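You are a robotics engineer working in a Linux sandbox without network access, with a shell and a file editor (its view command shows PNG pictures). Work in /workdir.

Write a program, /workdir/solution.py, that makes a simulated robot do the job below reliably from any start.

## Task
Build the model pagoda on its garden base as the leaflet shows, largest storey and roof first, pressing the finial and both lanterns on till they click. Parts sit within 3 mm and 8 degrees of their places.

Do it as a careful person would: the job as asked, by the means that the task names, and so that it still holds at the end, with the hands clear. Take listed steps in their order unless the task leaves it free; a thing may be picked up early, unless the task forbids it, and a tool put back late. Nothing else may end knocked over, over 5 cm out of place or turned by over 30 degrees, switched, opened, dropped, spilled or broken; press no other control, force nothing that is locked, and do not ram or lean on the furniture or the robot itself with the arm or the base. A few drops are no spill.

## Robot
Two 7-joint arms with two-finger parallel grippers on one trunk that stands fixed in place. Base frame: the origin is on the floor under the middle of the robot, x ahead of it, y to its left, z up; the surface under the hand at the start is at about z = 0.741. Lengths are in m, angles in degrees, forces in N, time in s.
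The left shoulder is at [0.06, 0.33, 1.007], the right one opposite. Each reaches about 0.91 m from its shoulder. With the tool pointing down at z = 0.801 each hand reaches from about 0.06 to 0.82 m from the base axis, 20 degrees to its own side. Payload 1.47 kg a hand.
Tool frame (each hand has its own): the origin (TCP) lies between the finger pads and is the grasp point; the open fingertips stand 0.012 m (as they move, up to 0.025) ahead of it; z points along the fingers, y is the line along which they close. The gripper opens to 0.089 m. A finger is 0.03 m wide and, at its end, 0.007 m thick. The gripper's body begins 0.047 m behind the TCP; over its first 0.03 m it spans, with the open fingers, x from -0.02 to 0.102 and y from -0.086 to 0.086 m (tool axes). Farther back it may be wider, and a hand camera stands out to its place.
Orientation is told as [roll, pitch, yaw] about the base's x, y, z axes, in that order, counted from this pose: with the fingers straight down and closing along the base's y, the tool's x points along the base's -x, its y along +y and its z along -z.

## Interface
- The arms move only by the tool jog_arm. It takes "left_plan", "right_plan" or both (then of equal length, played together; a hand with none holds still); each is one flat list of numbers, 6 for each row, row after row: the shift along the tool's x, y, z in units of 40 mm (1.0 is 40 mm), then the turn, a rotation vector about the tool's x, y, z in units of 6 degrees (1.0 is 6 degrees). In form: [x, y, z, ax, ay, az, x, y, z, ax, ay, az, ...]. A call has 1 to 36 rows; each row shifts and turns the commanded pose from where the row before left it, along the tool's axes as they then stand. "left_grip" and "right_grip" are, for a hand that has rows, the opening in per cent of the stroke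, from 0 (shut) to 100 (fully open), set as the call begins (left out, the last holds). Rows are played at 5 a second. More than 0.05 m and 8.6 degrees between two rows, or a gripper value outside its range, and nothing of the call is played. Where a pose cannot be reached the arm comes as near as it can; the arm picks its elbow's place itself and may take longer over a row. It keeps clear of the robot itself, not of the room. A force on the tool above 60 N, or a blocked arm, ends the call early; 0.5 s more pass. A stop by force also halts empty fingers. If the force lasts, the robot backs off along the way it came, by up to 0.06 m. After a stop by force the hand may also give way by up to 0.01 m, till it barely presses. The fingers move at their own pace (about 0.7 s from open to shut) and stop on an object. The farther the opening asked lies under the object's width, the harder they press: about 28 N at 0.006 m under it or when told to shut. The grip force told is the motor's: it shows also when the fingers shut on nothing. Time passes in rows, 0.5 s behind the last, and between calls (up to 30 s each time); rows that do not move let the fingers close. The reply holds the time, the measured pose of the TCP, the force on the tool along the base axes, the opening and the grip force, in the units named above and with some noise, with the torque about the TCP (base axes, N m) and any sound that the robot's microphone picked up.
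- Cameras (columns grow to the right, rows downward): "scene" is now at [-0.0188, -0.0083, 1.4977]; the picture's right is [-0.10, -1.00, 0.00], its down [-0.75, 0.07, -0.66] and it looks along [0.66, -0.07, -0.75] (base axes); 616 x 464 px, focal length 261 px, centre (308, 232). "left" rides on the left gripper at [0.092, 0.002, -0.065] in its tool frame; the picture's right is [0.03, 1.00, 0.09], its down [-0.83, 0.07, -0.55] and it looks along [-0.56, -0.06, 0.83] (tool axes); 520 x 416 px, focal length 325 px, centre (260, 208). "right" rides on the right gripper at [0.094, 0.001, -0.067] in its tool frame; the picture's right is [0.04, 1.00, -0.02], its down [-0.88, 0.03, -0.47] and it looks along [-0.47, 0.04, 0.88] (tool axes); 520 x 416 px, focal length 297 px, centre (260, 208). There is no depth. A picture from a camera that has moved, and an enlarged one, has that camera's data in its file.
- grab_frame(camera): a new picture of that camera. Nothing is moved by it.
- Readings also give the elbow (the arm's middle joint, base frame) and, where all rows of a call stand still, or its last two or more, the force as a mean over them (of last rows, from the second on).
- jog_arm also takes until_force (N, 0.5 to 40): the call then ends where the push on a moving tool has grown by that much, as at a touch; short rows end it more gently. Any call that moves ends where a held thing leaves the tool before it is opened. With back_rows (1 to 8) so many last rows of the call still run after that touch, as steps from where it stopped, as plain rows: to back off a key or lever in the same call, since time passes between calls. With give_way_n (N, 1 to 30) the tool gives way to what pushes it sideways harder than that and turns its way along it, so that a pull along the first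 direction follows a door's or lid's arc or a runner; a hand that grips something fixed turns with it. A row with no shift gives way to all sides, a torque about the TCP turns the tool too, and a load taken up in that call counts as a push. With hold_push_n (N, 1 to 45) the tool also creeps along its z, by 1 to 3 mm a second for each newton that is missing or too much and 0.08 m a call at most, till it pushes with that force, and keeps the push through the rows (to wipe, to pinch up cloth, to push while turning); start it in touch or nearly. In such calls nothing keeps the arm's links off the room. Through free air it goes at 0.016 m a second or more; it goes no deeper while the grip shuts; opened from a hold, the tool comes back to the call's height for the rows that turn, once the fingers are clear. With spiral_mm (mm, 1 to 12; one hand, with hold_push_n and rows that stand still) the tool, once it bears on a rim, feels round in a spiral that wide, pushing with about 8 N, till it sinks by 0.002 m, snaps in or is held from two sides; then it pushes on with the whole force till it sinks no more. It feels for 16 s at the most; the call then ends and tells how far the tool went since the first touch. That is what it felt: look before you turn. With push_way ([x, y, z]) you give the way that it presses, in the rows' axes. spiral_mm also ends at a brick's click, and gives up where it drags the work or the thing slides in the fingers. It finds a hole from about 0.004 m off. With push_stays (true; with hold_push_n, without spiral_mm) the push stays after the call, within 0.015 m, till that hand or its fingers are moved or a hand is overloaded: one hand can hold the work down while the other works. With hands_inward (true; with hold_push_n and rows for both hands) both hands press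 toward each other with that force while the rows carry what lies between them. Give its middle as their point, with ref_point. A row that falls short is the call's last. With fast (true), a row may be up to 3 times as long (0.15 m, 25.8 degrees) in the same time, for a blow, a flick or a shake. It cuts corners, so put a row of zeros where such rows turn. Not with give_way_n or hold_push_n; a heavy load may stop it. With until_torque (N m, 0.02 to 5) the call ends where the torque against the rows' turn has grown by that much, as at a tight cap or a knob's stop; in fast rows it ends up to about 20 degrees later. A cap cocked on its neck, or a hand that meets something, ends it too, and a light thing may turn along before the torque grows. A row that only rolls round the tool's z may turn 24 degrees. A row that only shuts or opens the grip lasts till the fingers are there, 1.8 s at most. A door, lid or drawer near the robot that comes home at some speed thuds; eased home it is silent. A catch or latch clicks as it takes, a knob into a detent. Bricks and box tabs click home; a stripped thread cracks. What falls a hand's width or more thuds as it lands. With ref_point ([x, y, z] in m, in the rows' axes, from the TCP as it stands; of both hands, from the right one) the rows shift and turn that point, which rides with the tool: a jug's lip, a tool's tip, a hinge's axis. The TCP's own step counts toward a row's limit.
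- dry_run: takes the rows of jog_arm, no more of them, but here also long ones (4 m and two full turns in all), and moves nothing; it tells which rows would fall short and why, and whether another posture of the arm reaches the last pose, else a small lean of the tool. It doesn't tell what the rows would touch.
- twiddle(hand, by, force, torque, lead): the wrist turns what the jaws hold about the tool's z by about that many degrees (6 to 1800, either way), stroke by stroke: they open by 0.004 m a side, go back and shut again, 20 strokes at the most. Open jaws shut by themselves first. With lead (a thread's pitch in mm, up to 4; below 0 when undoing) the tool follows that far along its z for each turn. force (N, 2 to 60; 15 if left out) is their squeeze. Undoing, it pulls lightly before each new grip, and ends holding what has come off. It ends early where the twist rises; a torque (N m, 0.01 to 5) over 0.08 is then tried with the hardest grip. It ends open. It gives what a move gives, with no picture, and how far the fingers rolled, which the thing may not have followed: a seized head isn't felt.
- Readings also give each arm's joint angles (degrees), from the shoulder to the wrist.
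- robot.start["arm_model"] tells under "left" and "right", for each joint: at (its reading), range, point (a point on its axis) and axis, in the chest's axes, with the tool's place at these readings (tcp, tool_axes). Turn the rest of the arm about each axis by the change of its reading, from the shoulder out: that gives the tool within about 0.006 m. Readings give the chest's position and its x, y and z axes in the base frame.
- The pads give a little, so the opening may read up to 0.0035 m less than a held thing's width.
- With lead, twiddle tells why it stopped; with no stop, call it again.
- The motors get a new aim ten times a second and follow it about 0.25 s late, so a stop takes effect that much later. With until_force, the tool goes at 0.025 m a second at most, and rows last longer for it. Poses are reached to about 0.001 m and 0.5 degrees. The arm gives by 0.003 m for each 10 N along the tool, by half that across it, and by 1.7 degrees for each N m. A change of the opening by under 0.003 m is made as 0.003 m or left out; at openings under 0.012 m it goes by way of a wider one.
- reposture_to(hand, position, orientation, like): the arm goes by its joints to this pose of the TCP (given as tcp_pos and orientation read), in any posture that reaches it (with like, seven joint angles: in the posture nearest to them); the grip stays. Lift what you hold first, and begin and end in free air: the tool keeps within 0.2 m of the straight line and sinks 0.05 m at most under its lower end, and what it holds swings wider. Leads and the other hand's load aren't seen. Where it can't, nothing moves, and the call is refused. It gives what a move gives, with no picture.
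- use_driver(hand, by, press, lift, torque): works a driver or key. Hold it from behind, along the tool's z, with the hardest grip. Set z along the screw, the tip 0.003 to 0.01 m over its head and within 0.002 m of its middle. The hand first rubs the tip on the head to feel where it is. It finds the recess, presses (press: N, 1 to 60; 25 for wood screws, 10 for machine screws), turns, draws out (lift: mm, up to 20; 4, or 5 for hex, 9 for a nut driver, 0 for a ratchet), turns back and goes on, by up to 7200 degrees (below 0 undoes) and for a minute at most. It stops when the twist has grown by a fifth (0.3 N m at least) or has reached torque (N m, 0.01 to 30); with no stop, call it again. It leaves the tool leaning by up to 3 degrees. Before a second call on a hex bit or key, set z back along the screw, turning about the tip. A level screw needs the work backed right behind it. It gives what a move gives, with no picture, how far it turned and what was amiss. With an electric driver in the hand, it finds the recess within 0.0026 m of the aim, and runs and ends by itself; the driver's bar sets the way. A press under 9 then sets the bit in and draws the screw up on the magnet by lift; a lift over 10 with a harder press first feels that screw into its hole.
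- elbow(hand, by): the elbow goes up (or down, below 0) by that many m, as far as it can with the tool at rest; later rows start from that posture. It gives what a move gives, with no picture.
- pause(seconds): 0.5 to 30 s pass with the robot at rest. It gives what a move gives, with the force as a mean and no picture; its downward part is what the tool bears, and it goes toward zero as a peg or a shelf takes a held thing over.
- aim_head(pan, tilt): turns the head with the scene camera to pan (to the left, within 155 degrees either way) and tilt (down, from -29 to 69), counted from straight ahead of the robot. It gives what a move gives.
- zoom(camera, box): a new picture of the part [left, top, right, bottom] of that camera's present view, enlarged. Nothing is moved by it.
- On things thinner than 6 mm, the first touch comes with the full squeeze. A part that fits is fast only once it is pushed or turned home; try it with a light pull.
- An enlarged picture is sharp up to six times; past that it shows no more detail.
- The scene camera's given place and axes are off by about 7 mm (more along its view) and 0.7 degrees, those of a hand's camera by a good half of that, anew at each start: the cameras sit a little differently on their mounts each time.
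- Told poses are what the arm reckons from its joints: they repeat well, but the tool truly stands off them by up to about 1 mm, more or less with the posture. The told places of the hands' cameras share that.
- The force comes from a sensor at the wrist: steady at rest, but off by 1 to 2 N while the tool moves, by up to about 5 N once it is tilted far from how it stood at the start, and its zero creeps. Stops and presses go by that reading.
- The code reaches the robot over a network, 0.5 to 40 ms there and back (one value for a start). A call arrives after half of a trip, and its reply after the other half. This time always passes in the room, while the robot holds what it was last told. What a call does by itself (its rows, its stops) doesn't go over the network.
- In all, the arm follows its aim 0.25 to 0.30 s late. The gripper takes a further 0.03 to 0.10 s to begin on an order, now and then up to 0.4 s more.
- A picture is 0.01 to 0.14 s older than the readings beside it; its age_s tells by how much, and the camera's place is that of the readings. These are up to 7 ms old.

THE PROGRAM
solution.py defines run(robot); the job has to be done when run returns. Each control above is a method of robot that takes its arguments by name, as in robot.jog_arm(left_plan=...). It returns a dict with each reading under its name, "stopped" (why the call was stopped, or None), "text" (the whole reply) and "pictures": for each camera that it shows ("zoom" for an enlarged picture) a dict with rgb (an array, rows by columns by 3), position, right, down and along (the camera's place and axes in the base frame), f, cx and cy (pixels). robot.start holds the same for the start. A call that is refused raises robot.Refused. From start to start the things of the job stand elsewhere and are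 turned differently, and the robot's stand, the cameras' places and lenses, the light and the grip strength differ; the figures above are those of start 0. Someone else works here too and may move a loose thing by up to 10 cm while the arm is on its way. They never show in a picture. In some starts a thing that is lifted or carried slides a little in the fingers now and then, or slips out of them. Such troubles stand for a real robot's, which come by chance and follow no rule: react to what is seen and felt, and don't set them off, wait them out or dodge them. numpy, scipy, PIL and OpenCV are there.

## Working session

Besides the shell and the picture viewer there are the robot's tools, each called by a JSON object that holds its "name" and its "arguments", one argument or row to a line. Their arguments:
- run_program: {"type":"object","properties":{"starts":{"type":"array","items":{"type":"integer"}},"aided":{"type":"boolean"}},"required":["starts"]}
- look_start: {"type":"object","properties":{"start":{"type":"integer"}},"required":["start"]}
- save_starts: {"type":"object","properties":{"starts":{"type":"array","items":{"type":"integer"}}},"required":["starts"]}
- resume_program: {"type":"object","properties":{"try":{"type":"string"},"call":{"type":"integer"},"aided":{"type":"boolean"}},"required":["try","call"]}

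Start 0 reads:
t: 0.0
left_tcp_pos: [0.4545, 0.0875, 1.0423]
left_orientation: [0.0, 0.0, 0.0]
left_contact_force: [0.0, 0.0, 0.0]
left_wrist_torque: [0.0, 0.0, 0.0]
left_width: 0.0888
left_grasp_force: 0.2
left_joint angles: [31.3, -3.1, 0.3, 108.1, 0.0, 75.1, -148.5]
left_elbow: [0.0911, 0.3111, 1.3019]
right_tcp_pos: [0.461, -0.4453, 1.0118]
right_orientation: [0.0, 0.0, 0.1]
right_contact_force: [0.0, 0.0, 0.0]
right_wrist_torque: [0.0, 0.0, 0.0]
right_width: 0.0888
right_grasp_force: 0.1
right_joint angles: [-69.8, -18.0, 47.9, 121.4, 14.0, 71.4, 152.1]
right_elbow: [0.0772, -0.2628, 1.297]
chest position: [-0.0001, -0.0002, 1.007]
chest axes: [[1.0, 0.0, 0.0], [0.0, 1.0, 0.0], [0.0, 0.0, 1.0]]
head pan, tilt: [-5.7, 48.7]
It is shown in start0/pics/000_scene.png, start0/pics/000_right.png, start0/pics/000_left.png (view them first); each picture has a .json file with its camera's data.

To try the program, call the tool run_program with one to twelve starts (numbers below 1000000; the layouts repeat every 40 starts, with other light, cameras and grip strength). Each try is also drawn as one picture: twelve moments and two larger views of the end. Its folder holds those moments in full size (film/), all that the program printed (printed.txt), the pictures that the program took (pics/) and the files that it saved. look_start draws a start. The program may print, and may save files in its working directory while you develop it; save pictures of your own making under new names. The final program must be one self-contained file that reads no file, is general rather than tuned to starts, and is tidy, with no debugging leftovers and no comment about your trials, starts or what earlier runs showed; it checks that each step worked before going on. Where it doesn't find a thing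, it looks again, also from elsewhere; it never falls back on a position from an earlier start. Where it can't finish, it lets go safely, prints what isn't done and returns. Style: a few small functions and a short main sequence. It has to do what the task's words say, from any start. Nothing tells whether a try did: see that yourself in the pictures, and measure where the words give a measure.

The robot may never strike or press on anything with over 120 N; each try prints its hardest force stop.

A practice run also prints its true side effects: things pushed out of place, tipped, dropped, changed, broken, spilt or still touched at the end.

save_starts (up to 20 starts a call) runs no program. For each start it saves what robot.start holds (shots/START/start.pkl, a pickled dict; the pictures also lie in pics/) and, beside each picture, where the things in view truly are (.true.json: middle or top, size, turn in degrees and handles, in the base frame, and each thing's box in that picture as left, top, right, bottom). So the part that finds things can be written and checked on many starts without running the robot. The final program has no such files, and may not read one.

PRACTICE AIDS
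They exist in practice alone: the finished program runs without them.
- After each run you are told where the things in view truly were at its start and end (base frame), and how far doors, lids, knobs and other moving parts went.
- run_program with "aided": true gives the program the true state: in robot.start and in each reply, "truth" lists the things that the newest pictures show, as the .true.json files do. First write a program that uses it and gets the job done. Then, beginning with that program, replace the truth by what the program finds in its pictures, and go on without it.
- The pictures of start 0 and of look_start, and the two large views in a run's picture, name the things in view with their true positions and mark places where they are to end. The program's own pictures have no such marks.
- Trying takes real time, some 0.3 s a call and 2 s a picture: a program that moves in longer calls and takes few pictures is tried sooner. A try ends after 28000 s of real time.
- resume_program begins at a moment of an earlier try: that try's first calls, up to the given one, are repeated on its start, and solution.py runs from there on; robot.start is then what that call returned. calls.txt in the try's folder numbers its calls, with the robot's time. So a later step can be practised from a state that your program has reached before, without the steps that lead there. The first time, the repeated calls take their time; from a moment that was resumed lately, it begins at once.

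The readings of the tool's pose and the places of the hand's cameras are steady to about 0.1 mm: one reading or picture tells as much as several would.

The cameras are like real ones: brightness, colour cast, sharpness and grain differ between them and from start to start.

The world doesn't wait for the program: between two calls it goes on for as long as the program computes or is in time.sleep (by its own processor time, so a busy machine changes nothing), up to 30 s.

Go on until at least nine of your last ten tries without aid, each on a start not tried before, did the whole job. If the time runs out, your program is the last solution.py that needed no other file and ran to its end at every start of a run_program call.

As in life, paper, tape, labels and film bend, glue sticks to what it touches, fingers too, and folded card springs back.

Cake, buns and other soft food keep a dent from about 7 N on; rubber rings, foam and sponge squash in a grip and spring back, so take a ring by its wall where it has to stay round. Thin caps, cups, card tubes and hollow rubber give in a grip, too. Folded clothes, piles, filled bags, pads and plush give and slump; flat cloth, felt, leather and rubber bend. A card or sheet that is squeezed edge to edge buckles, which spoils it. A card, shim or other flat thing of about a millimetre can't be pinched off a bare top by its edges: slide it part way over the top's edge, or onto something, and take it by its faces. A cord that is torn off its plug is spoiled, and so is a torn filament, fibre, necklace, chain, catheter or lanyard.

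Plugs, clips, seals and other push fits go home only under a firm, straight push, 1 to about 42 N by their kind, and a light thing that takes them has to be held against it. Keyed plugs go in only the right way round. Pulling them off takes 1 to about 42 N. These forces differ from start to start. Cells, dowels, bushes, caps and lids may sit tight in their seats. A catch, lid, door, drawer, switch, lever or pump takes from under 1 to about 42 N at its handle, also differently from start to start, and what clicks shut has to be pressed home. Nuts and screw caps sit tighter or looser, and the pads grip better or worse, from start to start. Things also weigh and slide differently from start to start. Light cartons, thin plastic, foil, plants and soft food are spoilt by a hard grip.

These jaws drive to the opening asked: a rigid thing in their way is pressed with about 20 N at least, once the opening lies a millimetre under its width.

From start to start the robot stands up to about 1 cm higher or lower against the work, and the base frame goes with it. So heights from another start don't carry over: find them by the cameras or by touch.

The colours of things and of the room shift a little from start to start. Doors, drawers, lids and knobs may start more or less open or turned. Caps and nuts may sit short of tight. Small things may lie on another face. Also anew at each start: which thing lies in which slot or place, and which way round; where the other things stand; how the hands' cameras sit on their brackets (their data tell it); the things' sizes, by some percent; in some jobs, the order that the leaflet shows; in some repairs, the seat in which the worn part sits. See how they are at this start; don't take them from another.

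```bash
cd /workdir; ls -laR . | head -50; cat start0/pics/*.json; nproc; free -g; python3 -c "import cv2,scipy,numpy;print(cv2.__version__,scipy.__version__,numpy.__version__)"; pip list 2>/dev/null
```

```text
.:
total 16
drwxr-xr-x  4 agent agent 4096 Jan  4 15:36 .
drwxr-xr-x 22 root  root  4096 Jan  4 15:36 ..
drwxr-xr-x  2 agent agent 4096 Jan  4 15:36 pics
drwxr-xr-x  3 agent agent 4096 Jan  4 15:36 start0

./pics:
total 8
drwxr-xr-x 2 agent agent 4096 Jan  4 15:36 .
drwxr-xr-x 4 agent agent 4096 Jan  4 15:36 ..

./start0:
total 12
drwxr-xr-x 3 agent agent 4096 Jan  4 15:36 .
drwxr-xr-x 4 agent agent 4096 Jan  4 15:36 ..
drwxr-xr-x 2 agent agent 4096 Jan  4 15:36 pics

./start0/pics:
total 1076
drwxr-xr-x 2 agent agent   4096 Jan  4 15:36 .
drwxr-xr-x 3 agent agent   4096 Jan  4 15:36 ..
-rw-r--r-- 1 agent agent    200 Jan  1  1970 000_left.json
-rw-r--r-- 1 agent agent 305655 Jan  1  1970 000_left.png
-rw-r--r-- 1 agent agent    197 Jan  1  1970 000_right.json
-rw-r--r-- 1 agent agent 363257 Jan  1  1970 000_right.png
-rw-r--r-- 1 agent agent    200 Jan  1  1970 000_scene.json
-rw-r--r-- 1 agent agent 405723 Jan  1  1970 000_scene.png
{"position": [0.3642, 0.0902, 1.1072], "right": [-0.0284, 0.9958, -0.0882], "down": [0.8304, 0.0726, 0.5524], "along": [0.5563, -0.0574, -0.8289], "f": 324.6, "cx": 260.0, "cy": 208.0, "age_s": 0.141}{"position": [0.3681, -0.4456, 1.0782], "right": [-0.0432, 0.9989, 0.0184], "down": [0.8801, 0.0294, 0.474], "along": [0.473, 0.0366, -0.8803], "f": 297.3, "cx": 260.0, "cy": 208.0, "age_s": 0.115}{"position": [-0.0188, -0.0083, 1.4977], "right": [-0.0992, -0.9951, 0.0], "down": [-0.748, 0.0746, -0.6595], "along": [0.6562, -0.0654, -0.7517], "f": 260.6, "cx": 308.0, "cy": 232.0, "age_s": 0.113}2
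               total        used        free      shared  buff/cache   available
Mem:               3           0           3           0           0           3
Swap:              0           0           0
4.12.0 1.16.1 2.3.5
```

View /workdir/start0/pics/000_scene.png

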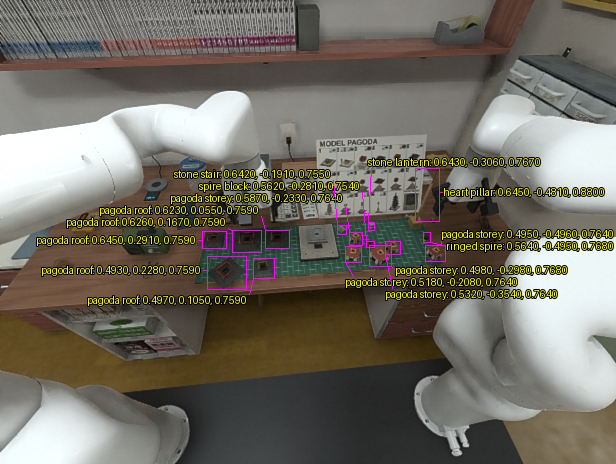

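View /workdir/start0/pics/000_right.png

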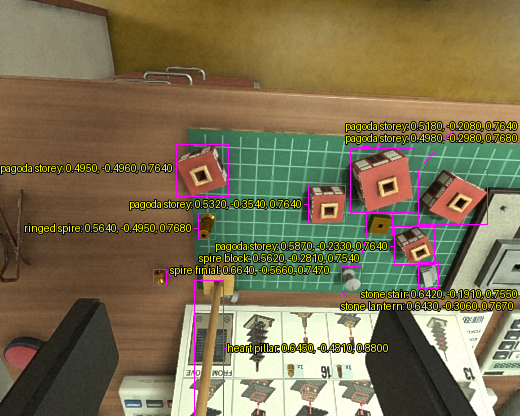

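View /workdir/start0/pics/000_left.png

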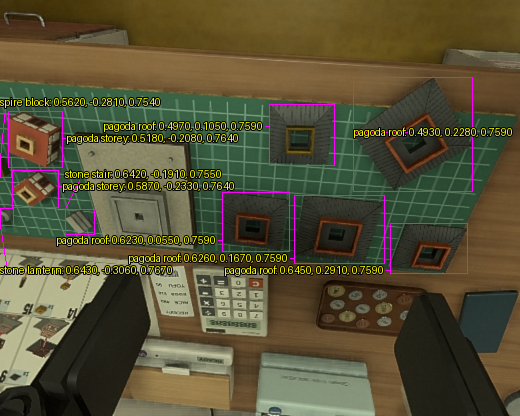

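{"name": "save_starts", "arguments": {
  "starts": [0,1,2,3,4,5,6,7,8,9,10,11,12,13,14,15,16,17,18,19]
}}

```text
shots/0: start.pkl, pics/000_scene.true.json, pics/000_right.true.json, pics/000_left.true.json
shots/1: start.pkl, pics/000_scene.true.json, pics/000_right.true.json, pics/000_left.true.json
shots/2: start.pkl, pics/000_scene.true.json, pics/000_right.true.json, pics/000_left.true.json
shots/3: start.pkl, pics/000_scene.true.json, pics/000_right.true.json, pics/000_left.true.json
shots/4: start.pkl, pics/000_scene.true.json, pics/000_right.true.json, pics/000_left.true.json
shots/5: start.pkl, pics/000_scene.true.json, pics/000_right.true.json, pics/000_left.true.json
shots/6: start.pkl, pics/000_scene.true.json, pics/000_right.true.json, pics/000_left.true.json
shots/7: start.pkl, pics/000_scene.true.json, pics/000_right.true.json, pics/000_left.true.json
shots/8: start.pkl, pics/000_scene.true.json, pics/000_right.true.json, pics/000_left.true.json
shots/9: start.pkl, pics/000_scene.true.json, pics/000_right.true.json, pics/000_left.true.json
shots/10: start.pkl, pics/000_scene.true.json, pics/000_right.true.json, pics/000_left.true.json
shots/11: start.pkl, pics/000_scene.true.json, pics/000_right.true.json, pics/000_left.true.json
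shots/12: start.pkl, pics/000_scene.true.json, pics/000_right.true.json, pics/000_left.true.json
shots/13: start.pkl, pics/000_scene.true.json, pics/000_right.true.json, pics/000_left.true.json
shots/14: start.pkl, pics/000_scene.true.json, pics/000_right.true.json, pics/000_left.true.json
shots/15: start.pkl, pics/000_scene.true.json, pics/000_right.true.json, pics/000_left.true.json
shots/16: start.pkl, pics/000_scene.true.json, pics/000_right.true.json, pics/000_left.true.json
shots/17: start.pkl, pics/000_scene.true.json, pics/000_right.true.json, pics/000_left.true.json
shots/18: start.pkl, pics/000_scene.true.json, pics/000_right.true.json, pics/000_left.true.json
shots/19: start.pkl, pics/000_scene.true.json, pics/000_right.true.json, pics/000_left.true.json
```

```bash
cd /workdir; ls -R shots/0; ls pics | head; for f in shots/0/pics/*.true.json; do echo $f; cat $f; echo; done
```

```text
shots/0:
pics
start.pkl

shots/0/pics:
000_left.json
000_left.png
000_left.true.json
000_right.json
000_right.png
000_right.true.json
000_scene.json
000_scene.png
000_scene.true.json
shots/0/pics/000_left.true.json
{"time_s": 0.0, "things": [{"name": "pagoda storey", "centre": [0.498, -0.298, 0.768], "size": [0.05, 0.05, 0.039], "yaw": -157.0, "tilt": 0, "foot_top_z": [0.749, 0.787]}, {"name": "pagoda roof", "centre": [0.626, 0.167, 0.759], "size": [0.1, 0.1, 0.02], "yaw": -92.0, "tilt": 0, "foot_top_z": [0.749, 0.769], "box": [294, 195, 384, 263]}, {"name": "pagoda storey", "centre": [0.518, -0.208, 0.764], "size": [0.045, 0.045, 0.032], "yaw": -113.0, "tilt": 0, "foot_top_z": [0.749, 0.78], "box": [8, 111, 62, 167]}, {"name": "pagoda roof", "centre": [0.493, 0.228, 0.759], "size": [0.092, 0.092, 0.02], "yaw": -138.0, "tilt": 0, "foot_top_z": [0.749, 0.769], "box": [353, 77,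 472, 191]}, {"name": "pagoda storey", "centre": [0.495, -0.496, 0.764], "size": [0.04, 0.04, 0.032], "yaw": -69.0, "tilt": 0, "foot_top_z": [0.749, 0.78]}, {"name": "pagoda roof", "centre": [0.623, 0.055, 0.759], "size": [0.084, 0.084, 0.02], "yaw": -3.0, "tilt": 0, "foot_top_z": [0.749, 0.769], "box": [222, 192, 289, 251]}, {"name": "pagoda storey", "centre": [0.532, -0.354, 0.764], "size": [0.035, 0.035, 0.032], "yaw": 94.0, "tilt": 0, "foot_top_z": [0.749, 0.78]}, {"name": "pagoda roof", "centre": [0.645, 0.291, 0.759], "size": [0.077, 0.077, 0.02], "yaw": -1.0, "tilt": 0, "foot_top_z": [0.749, 0.769], "box": [390, 223, 467, 273]}, {"name": "pagoda storey", "centre": [0.587, -0.233, 0.764], "size": [0.031, 0.031, 0.032], "yaw": 33.0, "tilt": 0, "foot_top_z": [0.749, 0.78], "box": [12, 170, 58, 207]}, {"name": "pagoda roof", "centre": [0.497, 0.105, 0.759], "size": [0.069, 0.069, 0.02], "yaw": 92.0, "tilt": 0, "foot_top_z": [0.749, 0.769], "box": [269, 104, 334, 165]}, {"name": "heart pillar", "centre": [0.645, -0.481, 0.88], "size": [0.01, 0.01, 0.264], "yaw": -116.0, "tilt": 0, "foot_top_z": [0.749, 1.012]}, {"name": "spire block", "centre": [0.562, -0.281, 0.754], "size": [0.023, 0.023, 0.012], "yaw": 86.0, "tilt": 0, "foot_top_z": [0.749, 0.76], "box": [0, 157, 11, 177]}, {"name": "ringed spire", "centre": [0.564, -0.495, 0.768], "size": [0.017, 0.017, 0.038], "yaw": -72.0, "tilt": 0, "foot_top_z": [0.749, 0.787]}, {"name": "stone stair", "centre": [0.642, -0.191, 0.755], "size": [0.029, 0.021, 0.013], "yaw": -154.0, "tilt": 0, "foot_top_z": [0.749, 0.762], "box": [65, 209, 94, 234]}, {"name": "spire finial", "centre": [0.664, -0.566, 0.747], "size": [0.013, 0.013, 0.024], "yaw": 87.0, "tilt": 92, "foot_top_z": [0.739, 0.755]}, {"name": "stone lantern", "centre":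 [0.643, -0.306, 0.767], "size": [0.02, 0.02, 0.037], "yaw": -148.0, "tilt": 0, "foot_top_z": [0.749, 0.786], "box": [0, 208, 13, 225]}]}
shots/0/pics/000_right.true.json
{"time_s": 0.0, "things": [{"name": "pagoda storey", "centre": [0.498, -0.298, 0.768], "size": [0.05, 0.05, 0.039], "yaw": -157.0, "tilt": 0, "foot_top_z": [0.749, 0.787], "box": [350, 148, 413, 212]}, {"name": "pagoda roof", "centre": [0.626, 0.167, 0.759], "size": [0.1, 0.1, 0.02], "yaw": -92.0, "tilt": 0, "foot_top_z": [0.749, 0.769]}, {"name": "pagoda storey", "centre": [0.518, -0.208, 0.764], "size": [0.045, 0.045, 0.032], "yaw": -113.0, "tilt": 0, "foot_top_z": [0.749, 0.78], "box": [418, 169, 487, 224]}, {"name": "pagoda roof", "centre": [0.493, 0.228, 0.759], "size": [0.092, 0.092, 0.02], "yaw": -138.0, "tilt": 0, "foot_top_z": [0.749, 0.769]}, {"name": "pagoda storey", "centre": [0.495, -0.496, 0.764], "size": [0.04, 0.04, 0.032], "yaw": -69.0, "tilt": 0, "foot_top_z": [0.749, 0.78], "box": [176, 144, 228, 196]}, {"name": "pagoda roof", "centre": [0.623, 0.055, 0.759], "size": [0.084, 0.084, 0.02], "yaw": -3.0, "tilt": 0, "foot_top_z": [0.749, 0.769]}, {"name": "pagoda storey", "centre": [0.532, -0.354, 0.764], "size": [0.035, 0.035, 0.032], "yaw": 94.0, "tilt": 0, "foot_top_z": [0.749, 0.78], "box": [308, 185, 345, 223]}, {"name": "pagoda roof", "centre": [0.645, 0.291, 0.759], "size": [0.077, 0.077, 0.02], "yaw": -1.0, "tilt": 0, "foot_top_z": [0.749, 0.769]}, {"name": "pagoda storey", "centre": [0.587, -0.233, 0.764], "size": [0.031, 0.031, 0.032], "yaw": 33.0, "tilt": 0, "foot_top_z": [0.749, 0.78], "box": [394, 226, 434, 264]}, {"name": "pagoda roof", "centre": [0.497, 0.105, 0.759], "size": [0.069, 0.069, 0.02], "yaw": 92.0, "tilt": 0, "foot_top_z": [0.749, 0.769]}, {"name": "heart pillar",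 "centre": [0.645, -0.481, 0.88], "size": [0.01, 0.01, 0.264], "yaw": -116.0, "tilt": 0, "foot_top_z": [0.749, 1.012], "box": [194, 280, 223, 416]}, {"name": "spire block", "centre": [0.562, -0.281, 0.754], "size": [0.023, 0.023, 0.012], "yaw": 86.0, "tilt": 0, "foot_top_z": [0.749, 0.76], "box": [366, 213, 392, 235]}, {"name": "ringed spire", "centre": [0.564, -0.495, 0.768], "size": [0.017, 0.017, 0.038], "yaw": -72.0, "tilt": 0, "foot_top_z": [0.749, 0.787], "box": [198, 213, 215, 239]}, {"name": "stone stair", "centre": [0.642, -0.191, 0.755], "size": [0.029, 0.021, 0.013], "yaw": -154.0, "tilt": 0, "foot_top_z": [0.749, 0.762], "box": [418, 262, 438, 288]}, {"name": "spire finial", "centre": [0.664, -0.566, 0.747], "size": [0.013, 0.013, 0.024], "yaw": 87.0, "tilt": 92, "foot_top_z": [0.739, 0.755], "box": [153, 269, 166, 285]}, {"name": "stone lantern", "centre": [0.643, -0.306, 0.767], "size": [0.02, 0.02, 0.037], "yaw": -148.0, "tilt": 0, "foot_top_z": [0.749, 0.786], "box": [341, 266, 361, 291]}]}
shots/0/pics/000_scene.true.json
{"time_s": 0.0, "things": [{"name": "pagoda storey", "centre": [0.498, -0.298, 0.768], "size": [0.05, 0.05, 0.039], "yaw": -157.0, "tilt": 0, "foot_top_z": [0.749, 0.787], "box": [369, 245, 391, 266]}, {"name": "pagoda roof", "centre": [0.626, 0.167, 0.759], "size": [0.1, 0.1, 0.02], "yaw": -92.0, "tilt": 0, "foot_top_z": [0.749, 0.769], "box": [232, 230, 261, 252]}, {"name": "pagoda storey", "centre": [0.518, -0.208, 0.764], "size": [0.045, 0.045, 0.032], "yaw": -113.0, "tilt": 0, "foot_top_z": [0.749, 0.78], "box": [345, 246, 361, 262]}, {"name": "pagoda roof", "centre": [0.493, 0.228, 0.759], "size": [0.092, 0.092, 0.02], "yaw": -138.0, "tilt": 0, "foot_top_z": [0.749, 0.769], "box": [207, 256, 246, 289]}, {"name": "pagoda storey", "centre":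 [0.495, -0.496, 0.764], "size": [0.04, 0.04, 0.032], "yaw": -69.0, "tilt": 0, "foot_top_z": [0.749, 0.78], "box": [425, 245, 445, 261]}, {"name": "pagoda roof", "centre": [0.623, 0.055, 0.759], "size": [0.084, 0.084, 0.02], "yaw": -3.0, "tilt": 0, "foot_top_z": [0.749, 0.769], "box": [265, 230, 289, 248]}, {"name": "pagoda storey", "centre": [0.532, -0.354, 0.764], "size": [0.035, 0.035, 0.032], "yaw": 94.0, "tilt": 0, "foot_top_z": [0.749, 0.78], "box": [385, 241, 400, 254]}, {"name": "pagoda roof", "centre": [0.645, 0.291, 0.759], "size": [0.077, 0.077, 0.02], "yaw": -1.0, "tilt": 0, "foot_top_z": [0.749, 0.769], "box": [202, 231, 226, 248]}, {"name": "pagoda storey", "centre": [0.587, -0.233, 0.764], "size": [0.031, 0.031, 0.032], "yaw": 33.0, "tilt": 0, "foot_top_z": [0.749, 0.78], "box": [349, 232, 362, 245]}, {"name": "pagoda roof", "centre": [0.497, 0.105, 0.759], "size": [0.069, 0.069, 0.02], "yaw": 92.0, "tilt": 0, "foot_top_z": [0.749, 0.769], "box": [253, 258, 274, 278]}, {"name": "heart pillar", "centre": [0.645, -0.481, 0.88], "size": [0.01, 0.01, 0.264], "yaw": -116.0, "tilt": 0, "foot_top_z": [0.749, 1.012], "box": [415, 168, 439, 221]}, {"name": "spire block", "centre": [0.562, -0.281, 0.754], "size": [0.023, 0.023, 0.012], "yaw": 86.0, "tilt": 0, "foot_top_z": [0.749, 0.76], "box": [366, 241, 374, 247]}, {"name": "ringed spire", "centre": [0.564, -0.495, 0.768], "size": [0.017, 0.017, 0.038], "yaw": -72.0, "tilt": 0, "foot_top_z": [0.749, 0.787], "box": [423, 232, 430, 242]}, {"name": "stone stair", "centre": [0.642, -0.191, 0.755], "size": [0.029, 0.021, 0.013], "yaw": -154.0, "tilt": 0, "foot_top_z": [0.749, 0.762], "box": [337, 225, 346, 234]}, {"name": "spire finial", "centre": [0.664, -0.566, 0.747], "size": [0.013, 0.013, 0.024], "yaw": 87.0, "tilt":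 92, "foot_top_z": [0.739, 0.755]}, {"name": "stone lantern", "centre": [0.643, -0.306, 0.767], "size": [0.02, 0.02, 0.037], "yaw": -148.0, "tilt": 0, "foot_top_z": [0.749, 0.786], "box": [368, 222, 374, 230]}]}
```

```bash
cd /workdir; python3 -c "
import pickle
s=pickle.load(open('shots/0/start.pkl','rb'))
for k,v in s.items():
    if k=='pictures':
        for c,p in v.items(): print(c,{a:(b if a!='rgb' else b.shape) for a,b in p.items()})
    else: print(k,v)
"
```

```text
stopped None
text t: 0.0
left_tcp_pos: [0.4545, 0.0875, 1.0423]
left_orientation: [0.0, 0.0, 0.0]
left_contact_force: [0.0, 0.0, 0.0]
left_wrist_torque: [0.0, 0.0, 0.0]
left_width: 0.0888
left_grasp_force: 0.2
left_joint angles: [31.3, -3.1, 0.3, 108.1, 0.0, 75.1, -148.5]
left_elbow: [0.0911, 0.3111, 1.3019]
right_tcp_pos: [0.461, -0.4453, 1.0118]
right_orientation: [0.0, 0.0, 0.1]
right_contact_force: [0.0, 0.0, 0.0]
right_wrist_torque: [0.0, 0.0, 0.0]
right_width: 0.0888
right_grasp_force: 0.1
right_joint angles: [-69.8, -18.0, 47.9, 121.4, 14.0, 71.4, 152.1]
right_elbow: [0.0772, -0.2628, 1.297]
chest position: [-0.0001, -0.0002, 1.007]
chest axes: [[1.0, 0.0, 0.0], [0.0, 1.0, 0.0], [0.0, 0.0, 1.0]]
head pan, tilt: [-5.7, 48.7]
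t 0.0
left_tcp_pos [0.4545, 0.0875, 1.0423]
left_orientation [0.0, 0.0, 0.0]
left_contact_force [0.0, 0.0, 0.0]
left_wrist_torque [0.0, 0.0, 0.0]
left_width 0.0888
left_grasp_force 0.2
left_joint angles [31.3, -3.1, 0.3, 108.1, 0.0, 75.1, -148.5]
left_elbow [0.0911, 0.3111, 1.3019]
right_tcp_pos [0.461, -0.4453, 1.0118]
right_orientation [0.0, 0.0, 0.1]
right_contact_force [0.0, 0.0, 0.0]
right_wrist_torque [0.0, 0.0, 0.0]
right_width 0.0888
right_grasp_force 0.1
right_joint angles [-69.8, -18.0, 47.9, 121.4, 14.0, 71.4, 152.1]
right_elbow [0.0772, -0.2628, 1.297]
chest position [-0.0001, -0.0002, 1.007]
chest axes [[1.0, 0.0, 0.0], [0.0, 1.0, 0.0], [0.0, 0.0, 1.0]]
head pan, tilt [-5.7, 48.7]
scene {'position': array([-0.0188, -0.0083,  1.4977]), 'right': array([-0.0992, -0.9951,  0.    ]), 'down': array([-0.748 ,  0.0746, -0.6595]), 'along': array([ 0.6562, -0.0654, -0.7517]), 'f': 260.6, 'cx': 308.0, 'cy': 232.0, 'age_s': 0.113, 'rgb': (464, 616, 3)}
right {'position': array([ 0.3681, -0.4456,  1.0782]), 'right': array([-0.0432,  0.9989,  0.0184]), 'down': array([0.8801, 0.0294, 0.474 ]), 'along': array([ 0.473 ,  0.0366, -0.8803]), 'f': 297.3, 'cx': 260.0, 'cy': 208.0, 'age_s': 0.115, 'rgb': (416, 520, 3)}
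left {'position': array([0.3642, 0.0902, 1.1072]), 'right': array([-0.0284,  0.9958, -0.0882]), 'down': array([0.8304, 0.0726, 0.5524]), 'along': array([ 0.5563, -0.0574, -0.8289]), 'f': 324.6, 'cx': 260.0, 'cy': 208.0, 'age_s': 0.141, 'rgb': (416, 520, 3)}
arm_model {'left': {'at': [31.3, -3.14, 0.27, 108.08, 0.05, 75.07, -148.46], 'range': [[-175.0, 175.0], [-116.0, 118.0], [-175.0, 175.0], [-3.0, 181.0], [-175.0, 175.0], [-95.0, 178.0], [-175.0, 175.0]], 'point': [[0.06, 0.33, 0.0], [0.06, 0.33, 0.0], [0.0463, 0.3383, 0.2926], [0.0909, 0.3109, 0.2954], [0.3899, 0.1272, 0.282], [0.3899, 0.1272, 0.282], [0.4546, 0.0873, 0.185]], 'axis': [[0.0, 0.0, -1.0], [0.5195, 0.8545, 0.0], [0.0468, -0.0285, -0.9985], [0.5236, 0.852, 0.0003], [-0.8232, 0.5059, 0.2578], [0.5234, 0.8521, -0.0005], [0.0005, 0.0003, 1.0]], 'slides': [False, False, False, False, False, False, False], 'tcp': [0.4545, 0.0873, 0.0352], 'tool_axes': [[-1.0, 0.0004, 0.0005], [0.0004, 1.0, -0.0003], [-0.0005, -0.0003, -1.0]]}, 'right': {'at': [-69.83, -17.97, 47.92, 121.4, 13.98, 71.4, 152.06], 'range': [[-175.0, 175.0], [-116.0, 118.0], [-175.0, 175.0], [-3.0, 181.0], [-175.0, 175.0], [-95.0, 178.0], [-175.0, 175.0]], 'point': [[0.06, -0.33, 0.0], [0.06, -0.33, 0.0], [0.0288, -0.2451, 0.2787], [0.0769, -0.2631, 0.2896], [0.3938, -0.4096, 0.2516], [0.3938, -0.4096, 0.2516], [0.461, -0.4451, 0.1546]], 'axis': [[0.0, 0.0, 1.0], [0.9387, 0.3447, 0.0], [-0.1064, 0.2896, 0.9512], [0.3857, 0.8937, -0.229], [0.8377, -0.4433, -0.319], [0.4677, 0.8839, -0.0001], [-0.0002, 0.0, -1.0]], 'slides': [False, False, False, False, False, False, False], 'tcp': [0.461, -0.4451, 0.0048], 'tool_axes': [[-1.0, -0.001, 0.0002], [-0.001, 1.0, 0.0], [-0.0002, 0.0, -1.0]]}}
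```

{"name": "save_starts", "arguments": {
  "starts": [20,21,22,23,24,25,26,27,28,29,30,31,32,33,34,35,36,37,38,39]
}}

```text
shots/20: start.pkl, pics/000_scene.true.json, pics/000_right.true.json, pics/000_left.true.json
shots/21: start.pkl, pics/000_scene.true.json, pics/000_right.true.json, pics/000_left.true.json
shots/22: start.pkl, pics/000_scene.true.json, pics/000_right.true.json, pics/000_left.true.json
shots/23: start.pkl, pics/000_scene.true.json, pics/000_right.true.json, pics/000_left.true.json
shots/24: start.pkl, pics/000_scene.true.json, pics/000_right.true.json, pics/000_left.true.json
shots/25: start.pkl, pics/000_scene.true.json, pics/000_right.true.json, pics/000_left.true.json
shots/26: start.pkl, pics/000_scene.true.json, pics/000_right.true.json, pics/000_left.true.json
shots/27: start.pkl, pics/000_scene.true.json, pics/000_right.true.json, pics/000_left.true.json
shots/28: start.pkl, pics/000_scene.true.json, pics/000_right.true.json, pics/000_left.true.json
shots/29: start.pkl, pics/000_scene.true.json, pics/000_right.true.json, pics/000_left.true.json
shots/30: start.pkl, pics/000_scene.true.json, pics/000_right.true.json, pics/000_left.true.json
shots/31: start.pkl, pics/000_scene.true.json, pics/000_right.true.json, pics/000_left.true.json
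shots/32: start.pkl, pics/000_scene.true.json, pics/000_right.true.json, pics/000_left.true.json
shots/33: start.pkl, pics/000_scene.true.json, pics/000_right.true.json, pics/000_left.true.json
shots/34: start.pkl, pics/000_scene.true.json, pics/000_right.true.json, pics/000_left.true.json
shots/35: start.pkl, pics/000_scene.true.json, pics/000_right.true.json, pics/000_left.true.json
shots/36: start.pkl, pics/000_scene.true.json, pics/000_right.true.json, pics/000_left.true.json
shots/37: start.pkl, pics/000_scene.true.json, pics/000_right.true.json, pics/000_left.true.json
shots/38: start.pkl, pics/000_scene.true.json, pics/000_right.true.json, pics/000_left.true.json
shots/39: start.pkl, pics/000_scene.true.json, pics/000_right.true.json, pics/000_left.true.json
```

{"name": "look_start", "arguments": {
  "start": 1
}}

```text
t: 0.0
left_tcp_pos: [0.4462, 0.1222, 1.0228]
left_orientation: [0.0, 0.0, 0.0]
left_contact_force: [0.0, 0.0, 0.0]
left_wrist_torque: [0.0, 0.0, 0.0]
left_width: 0.0887
left_grasp_force: 0.1
left_joint angles: [37.6, -7.7, -8.8, 116.1, -1.2, 71.6, -150.7]
left_elbow: [0.074, 0.3288, 1.3039]
right_tcp_pos: [0.4162, -0.2016, 1.0509]
right_orientation: [0.0, 0.0, 0.1]
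right_contact_force: [0.0, 0.0, 0.0]
right_wrist_torque: [0.0, 0.0, 0.0]
right_width: 0.0887
right_grasp_force: 0.0
right_joint angles: [65.5, -25.6, -37.1, 122.3, -15.4, 79.1, -146.0]
right_elbow: [0.0518, -0.4239, 1.289]
chest position: [0.0, -0.0, 1.007]
chest axes: [[1.0, -0.0002, 0.0], [0.0002, 1.0, 0.0], [0.0, 0.0, 1.0]]
head pan, tilt: [12.1, 42.0]
pictures: runs/003_start1/pics/000_scene.png, runs/003_start1/pics/000_right.png, runs/003_start1/pics/000_left.png
```

```bash
cd /workdir; cat > tab.py <<'E'
import json,sys
for s in range(40):
    th={}
    for c in ['scene','left','right']:
        for t in json.load(open(f'shots/{s}/pics/000_{c}.true.json'))['things']:
            th[(t['name'],tuple(t['centre']))]=t
    print('--',s,len(th))
    if s in map(int,sys.argv[1:]):
      for t in th.values(): print('  ',{k:v for k,v in t.items() if k!='box'}.values())
E
python3 tab.py 1 2 3 4
python3 - <<'E'
import pickle,numpy as np
from PIL import Image
for g in range(0,40,12):
    ims=[pickle.load(open(f'/workdir/shots/{s}/start.pkl','rb'))['pictures']['scene']['rgb'] for s in range(g,min(40,g+12))]
    while len(ims)<12: ims.append(ims[0]*0)
    Image.fromarray(np.vstack([np.hstack(ims[i:i+3]) for i in range(0,12,3)])).save(f'/workdir/pics/sheet{g}.png')
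E
```

```text
-- 0 16
-- 1 16
   dict_values(['pagoda storey', [0.537, -0.189, 0.76], [0.049, 0.049, 0.038], -14.0, 0, [0.742, 0.779]])
   dict_values(['pagoda roof', [0.605, 0.286, 0.751], [0.097, 0.097, 0.02], -174.0, 0, [0.742, 0.761]])
   dict_values(['pagoda storey', [0.51, -0.099, 0.757], [0.044, 0.044, 0.031], 17.0, 0, [0.742, 0.773]])
   dict_values(['pagoda roof', [0.488, 0.304, 0.751], [0.09, 0.09, 0.02], -179.0, 0, [0.742, 0.761]])
   dict_values(['pagoda storey', [0.534, -0.346, 0.757], [0.039, 0.039, 0.031], 62.0, 0, [0.742, 0.773]])
   dict_values(['pagoda roof', [0.615, 0.159, 0.751], [0.082, 0.082, 0.02], 89.0, 0, [0.742, 0.761]])
   dict_values(['pagoda storey', [0.546, -0.257, 0.757], [0.035, 0.035, 0.031], -166.0, 0, [0.742, 0.773]])
   dict_values(['pagoda roof', [0.463, 0.193, 0.751], [0.075, 0.075, 0.02], 41.0, 0, [0.742, 0.761]])
   dict_values(['pagoda storey', [0.581, -0.087, 0.757], [0.03, 0.03, 0.031], 9.0, 0, [0.742, 0.773]])
   dict_values(['pagoda roof', [0.647, 0.469, 0.748], [0.067, 0.067, 0.02], 25.0, 6, [0.734, 0.763]])
   dict_values(['heart pillar', [0.686, -0.352, 0.87], [0.009, 0.009, 0.258], 159.0, 0, [0.742, 0.999]])
   dict_values(['spire block', [0.612, -0.172, 0.747], [0.022, 0.022, 0.011], 149.0, 0, [0.742, 0.753]])
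   dict_values(['ringed spire', [0.659, -0.275, 0.76], [0.017, 0.017, 0.037], 29.0, 0, [0.742, 0.779]])
   dict_values(['stone stair', [0.683, -0.121, 0.748], [0.028, 0.021, 0.013], -169.0, 0, [0.742, 0.755]])
   dict_values(['spire finial', [0.686, -0.415, 0.74], [0.013, 0.013, 0.023], -112.0, 92, [0.733, 0.748]])
   dict_values(['stone lantern', [0.662, -0.21, 0.76], [0.02, 0.02, 0.037], -36.0, 0, [0.742, 0.778]])
-- 2 16
   dict_values(['pagoda storey', [0.591, -0.101, 0.769], [0.051, 0.051, 0.04], -170.0, 0, [0.749, 0.788]])
   dict_values(['pagoda roof', [0.661, 0.378, 0.759], [0.102, 0.102, 0.021], 97.0, 0, [0.749, 0.77]])
   dict_values(['pagoda storey', [0.6, -0.268, 0.765], [0.046, 0.046, 0.033], -175.0, 0, [0.749, 0.782]])
   dict_values(['pagoda roof', [0.526, 0.426, 0.759], [0.094, 0.094, 0.021], 146.0, 0, [0.749, 0.77]])
   dict_values(['pagoda storey', [0.601, -0.016, 0.765], [0.041, 0.041, 0.033], 8.0, 0, [0.749, 0.782]])
   dict_values(['pagoda roof', [0.685, 0.245, 0.759], [0.087, 0.087, 0.021], -86.0, 0, [0.749, 0.77]])
   dict_values(['pagoda storey', [0.619, -0.191, 0.765], [0.036, 0.036, 0.033], -75.0, 0, [0.749, 0.782]])
   dict_values(['pagoda roof', [0.552, 0.282, 0.759], [0.079, 0.079, 0.021], 11.0, 0, [0.749, 0.77]])
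   dict_values(['pagoda storey', [0.678, -0.029, 0.765], [0.031, 0.031, 0.033], 161.0, 0, [0.749, 0.782]])
   dict_values(['pagoda roof', [0.683, 0.533, 0.759], [0.071, 0.071, 0.021], 86.0, 0, [0.749, 0.77]])
   dict_values(['heart pillar', [0.766, -0.291, 0.884], [0.01, 0.01, 0.271], -29.0, 0, [0.749, 1.02]])
   dict_values(['spire block', [0.656, -0.108, 0.755], [0.024, 0.024, 0.012], -131.0, 0, [0.749, 0.761]])
   dict_values(['ringed spire', [0.763, -0.23, 0.769], [0.018, 0.018, 0.039], -52.0, 0, [0.749, 0.788]])
   dict_values(['stone stair', [0.675, -0.167, 0.756], [0.03, 0.022, 0.014], -26.0, 0, [0.749, 0.763]])
   dict_values(['spire finial', [0.802, -0.368, 0.748], [0.014, 0.014, 0.025], 88.0, 92, [0.739, 0.756]])
   dict_values(['stone lantern', [0.77, -0.111, 0.759], [0.021, 0.021, 0.038], -44.0, 86, [0.744, 0.773]])
-- 3 16
   dict_values(['pagoda storey', [0.508, -0.098, 0.776], [0.051, 0.051, 0.04], -3.0, 0, [0.756, 0.796]])
   dict_values(['pagoda roof', [0.49, 0.447, 0.767], [0.103, 0.103, 0.021], 104.0, 0, [0.756, 0.777]])
   dict_values(['pagoda storey', [0.515, 0.003, 0.773], [0.046, 0.046, 0.033], -120.0, 0, [0.756, 0.789]])
   dict_values(['pagoda roof', [0.618, 0.272, 0.767], [0.095, 0.095, 0.021], 106.0, 0, [0.756, 0.777]])
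   dict_values(['pagoda storey', [0.547, -0.254, 0.773], [0.041, 0.041, 0.033], -104.0, 0, [0.756, 0.789]])
   dict_values(['pagoda roof', [0.481, 0.315, 0.767], [0.087, 0.087, 0.021], -85.0, 0, [0.756, 0.777]])
   dict_values(['pagoda storey', [0.536, -0.158, 0.773], [0.036, 0.036, 0.033], -156.0, 0, [0.756, 0.789]])
   dict_values(['pagoda roof', [0.608, 0.394, 0.767], [0.079, 0.079, 0.021], -37.0, 0, [0.756, 0.777]])
   dict_values(['pagoda storey', [0.581, 0.014, 0.773], [0.032, 0.032, 0.033], 171.0, 0, [0.756, 0.789]])
   dict_values(['pagoda roof', [0.579, 0.527, 0.767], [0.071, 0.071, 0.021], -44.0, 0, [0.756, 0.777]])
   dict_values(['heart pillar', [0.69, -0.288, 0.892], [0.01, 0.01, 0.271], -36.0, 0, [0.756, 1.028]])
   dict_values(['spire block', [0.597, -0.055, 0.762], [0.024, 0.024, 0.012], -113.0, 0, [0.756, 0.768]])
   dict_values(['ringed spire', [0.464, 0.063, 0.776], [0.018, 0.018, 0.039], 13.0, 0, [0.756, 0.796]])
   dict_values(['stone stair', [0.653, 0.04, 0.763], [0.03, 0.022, 0.014], -170.0, 0, [0.756, 0.77]])
   dict_values(['spire finial', [0.649, -0.264, 0.763], [0.014, 0.014, 0.025], -128.0, 92, [0.755, 0.771]])
   dict_values(['stone lantern', [0.692, -0.096, 0.766], [0.021, 0.021, 0.038], 63.0, 86, [0.751, 0.781]])
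-- 4 16
   dict_values(['pagoda storey', [0.567, -0.214, 0.767], [0.05, 0.05, 0.039], -166.0, 0, [0.748, 0.787]])
   dict_values(['pagoda roof', [0.706, 0.127, 0.758], [0.1, 0.1, 0.02], 92.0, 0, [0.748, 0.768]])
   dict_values(['pagoda storey', [0.563, -0.123, 0.764], [0.045, 0.045, 0.032], -14.0, 0, [0.748, 0.78]])
   dict_values(['pagoda roof', [0.702, 0.255, 0.758], [0.092, 0.092, 0.02], -88.0, 0, [0.748, 0.768]])
   dict_values(['pagoda storey', [0.584, -0.39, 0.764], [0.04, 0.04, 0.032], 150.0, 0, [0.748, 0.78]])
   dict_values(['pagoda roof', [0.577, 0.299, 0.758], [0.085, 0.085, 0.02], 84.0, 0, [0.748, 0.768]])
   dict_values(['pagoda storey', [0.581, -0.315, 0.764], [0.036, 0.036, 0.032], -22.0, 0, [0.748, 0.78]])
   dict_values(['pagoda roof', [0.737, 0.358, 0.759], [0.077, 0.077, 0.02], -105.0, 1, [0.748, 0.771]])
   dict_values(['pagoda storey', [0.652, -0.15, 0.764], [0.031, 0.031, 0.032], 153.0, 0, [0.748, 0.78]])
   dict_values(['pagoda roof', [0.571, 0.171, 0.758], [0.069, 0.069, 0.02], -124.0, 0, [0.748, 0.768]])
   dict_values(['heart pillar', [0.731, -0.398, 0.88], [0.01, 0.01, 0.265], -140.0, 0, [0.748, 1.013]])
   dict_values(['spire block', [0.649, -0.202, 0.754], [0.023, 0.023, 0.012], -65.0, 0, [0.748, 0.76]])
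   dict_values(['ringed spire', [0.675, -0.377, 0.767], [0.017, 0.017, 0.038], -31.0, 0, [0.748, 0.787]])
   dict_values(['stone stair', [0.757, -0.235, 0.755], [0.029, 0.021, 0.013], -78.0, 0, [0.748, 0.762]])
   dict_values(['spire finial', [0.757, -0.382, 0.755], [0.013, 0.013, 0.024], 17.0, 92, [0.747, 0.763]])
   dict_values(['stone lantern', [0.714, -0.214, 0.767], [0.02, 0.02, 0.038], 173.0, 0, [0.748, 0.786]])
-- 5 16
-- 6 16
-- 7 16
-- 8 16
-- 9 16
-- 10 16
-- 11 16
-- 12 16
-- 13 16
-- 14 16
-- 15 16
-- 16 16
-- 17 16
-- 18 16
-- 19 16
-- 20 16
-- 21 16
-- 22 16
-- 23 16
-- 24 16
-- 25 16
-- 26 16
-- 27 16
-- 28 16
-- 29 16
-- 30 16
-- 31 16
-- 32 16
-- 33 16
-- 34 16
-- 35 16
-- 36 16
-- 37 16
-- 38 16
-- 39 16
```

View /workdir/pics/sheet0.png

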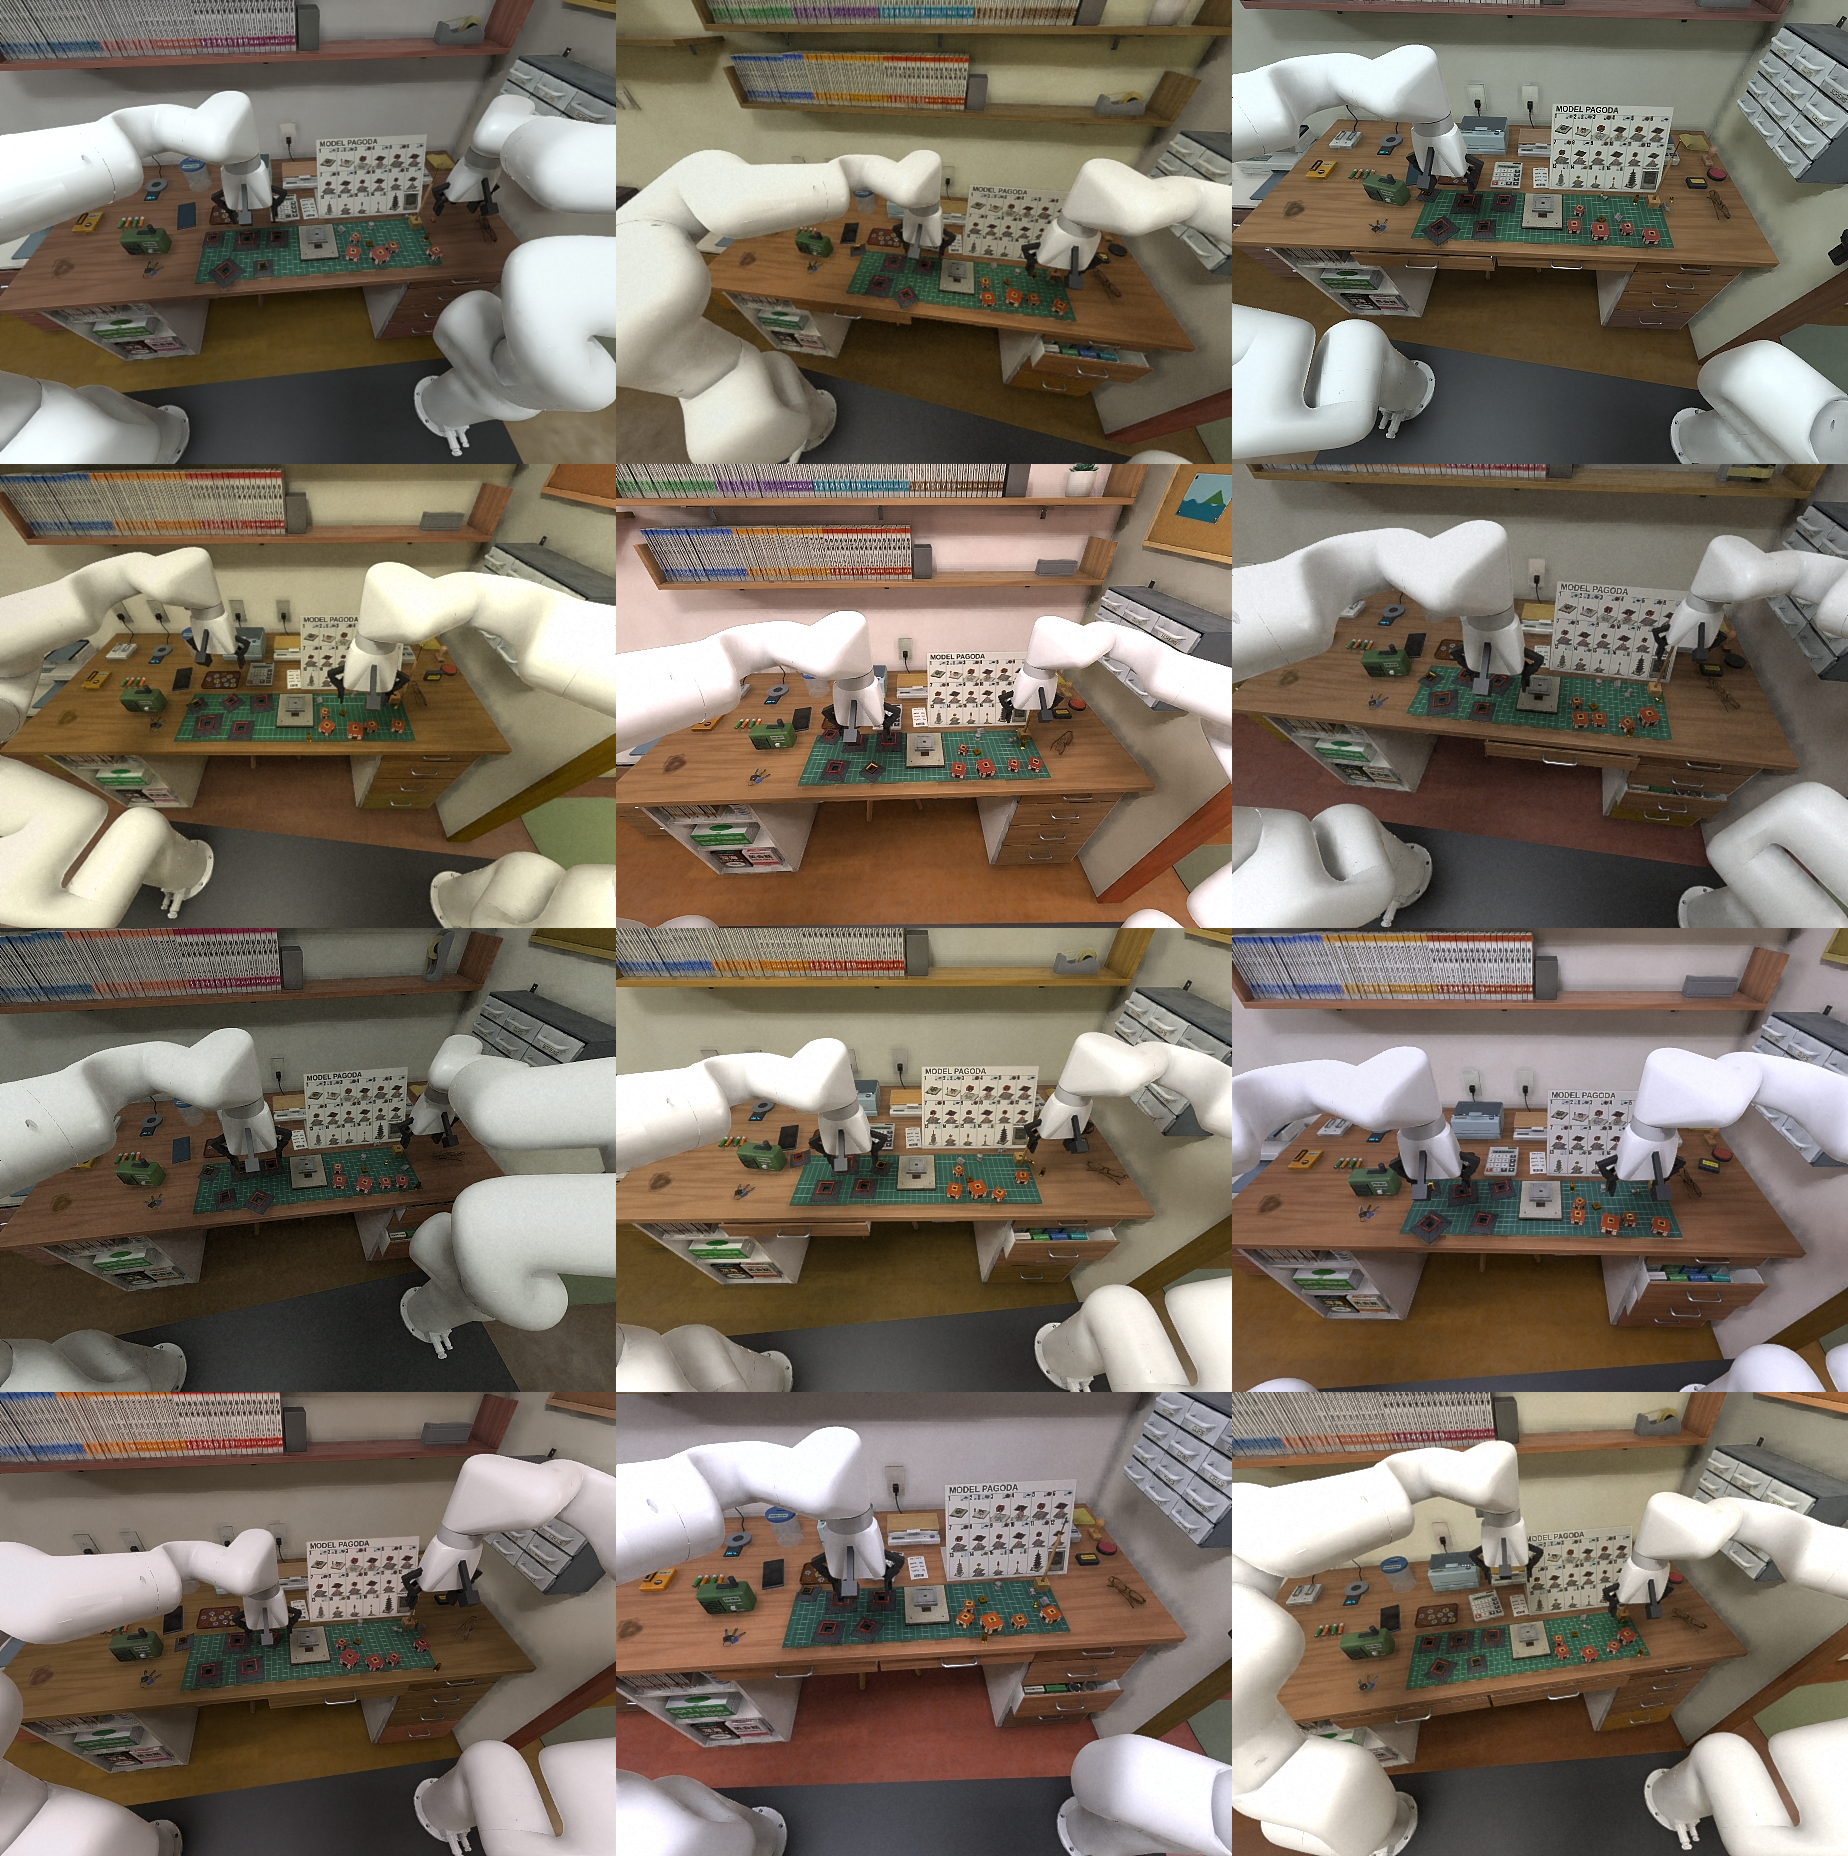

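```bash
cd /workdir; cat > solution.py <<'E'
import numpy as np, time
def run(robot):
    print(robot.start.get('truth'))
    def z(cam,box):
        t=time.time()
        r=robot.zoom(camera=cam,box=box)
        p=r['pictures']['zoom']
        print(cam,box,p['rgb'].shape,{k:v for k,v in p.items() if k!='rgb'},time.time()-t, list(r.keys()))
        print(r['text'])
    z('scene',[322,80,470,190])
    for x in (326,370,414):
        for y in (92,136):
            z('scene',[x,y,x+64,y+48])
    z('scene',[280,180,350,240])
    z('scene',[330,170,460,260])
    print([a for a in dir(robot) if not a.startswith('_')])
E
```

```text
(no output)
```

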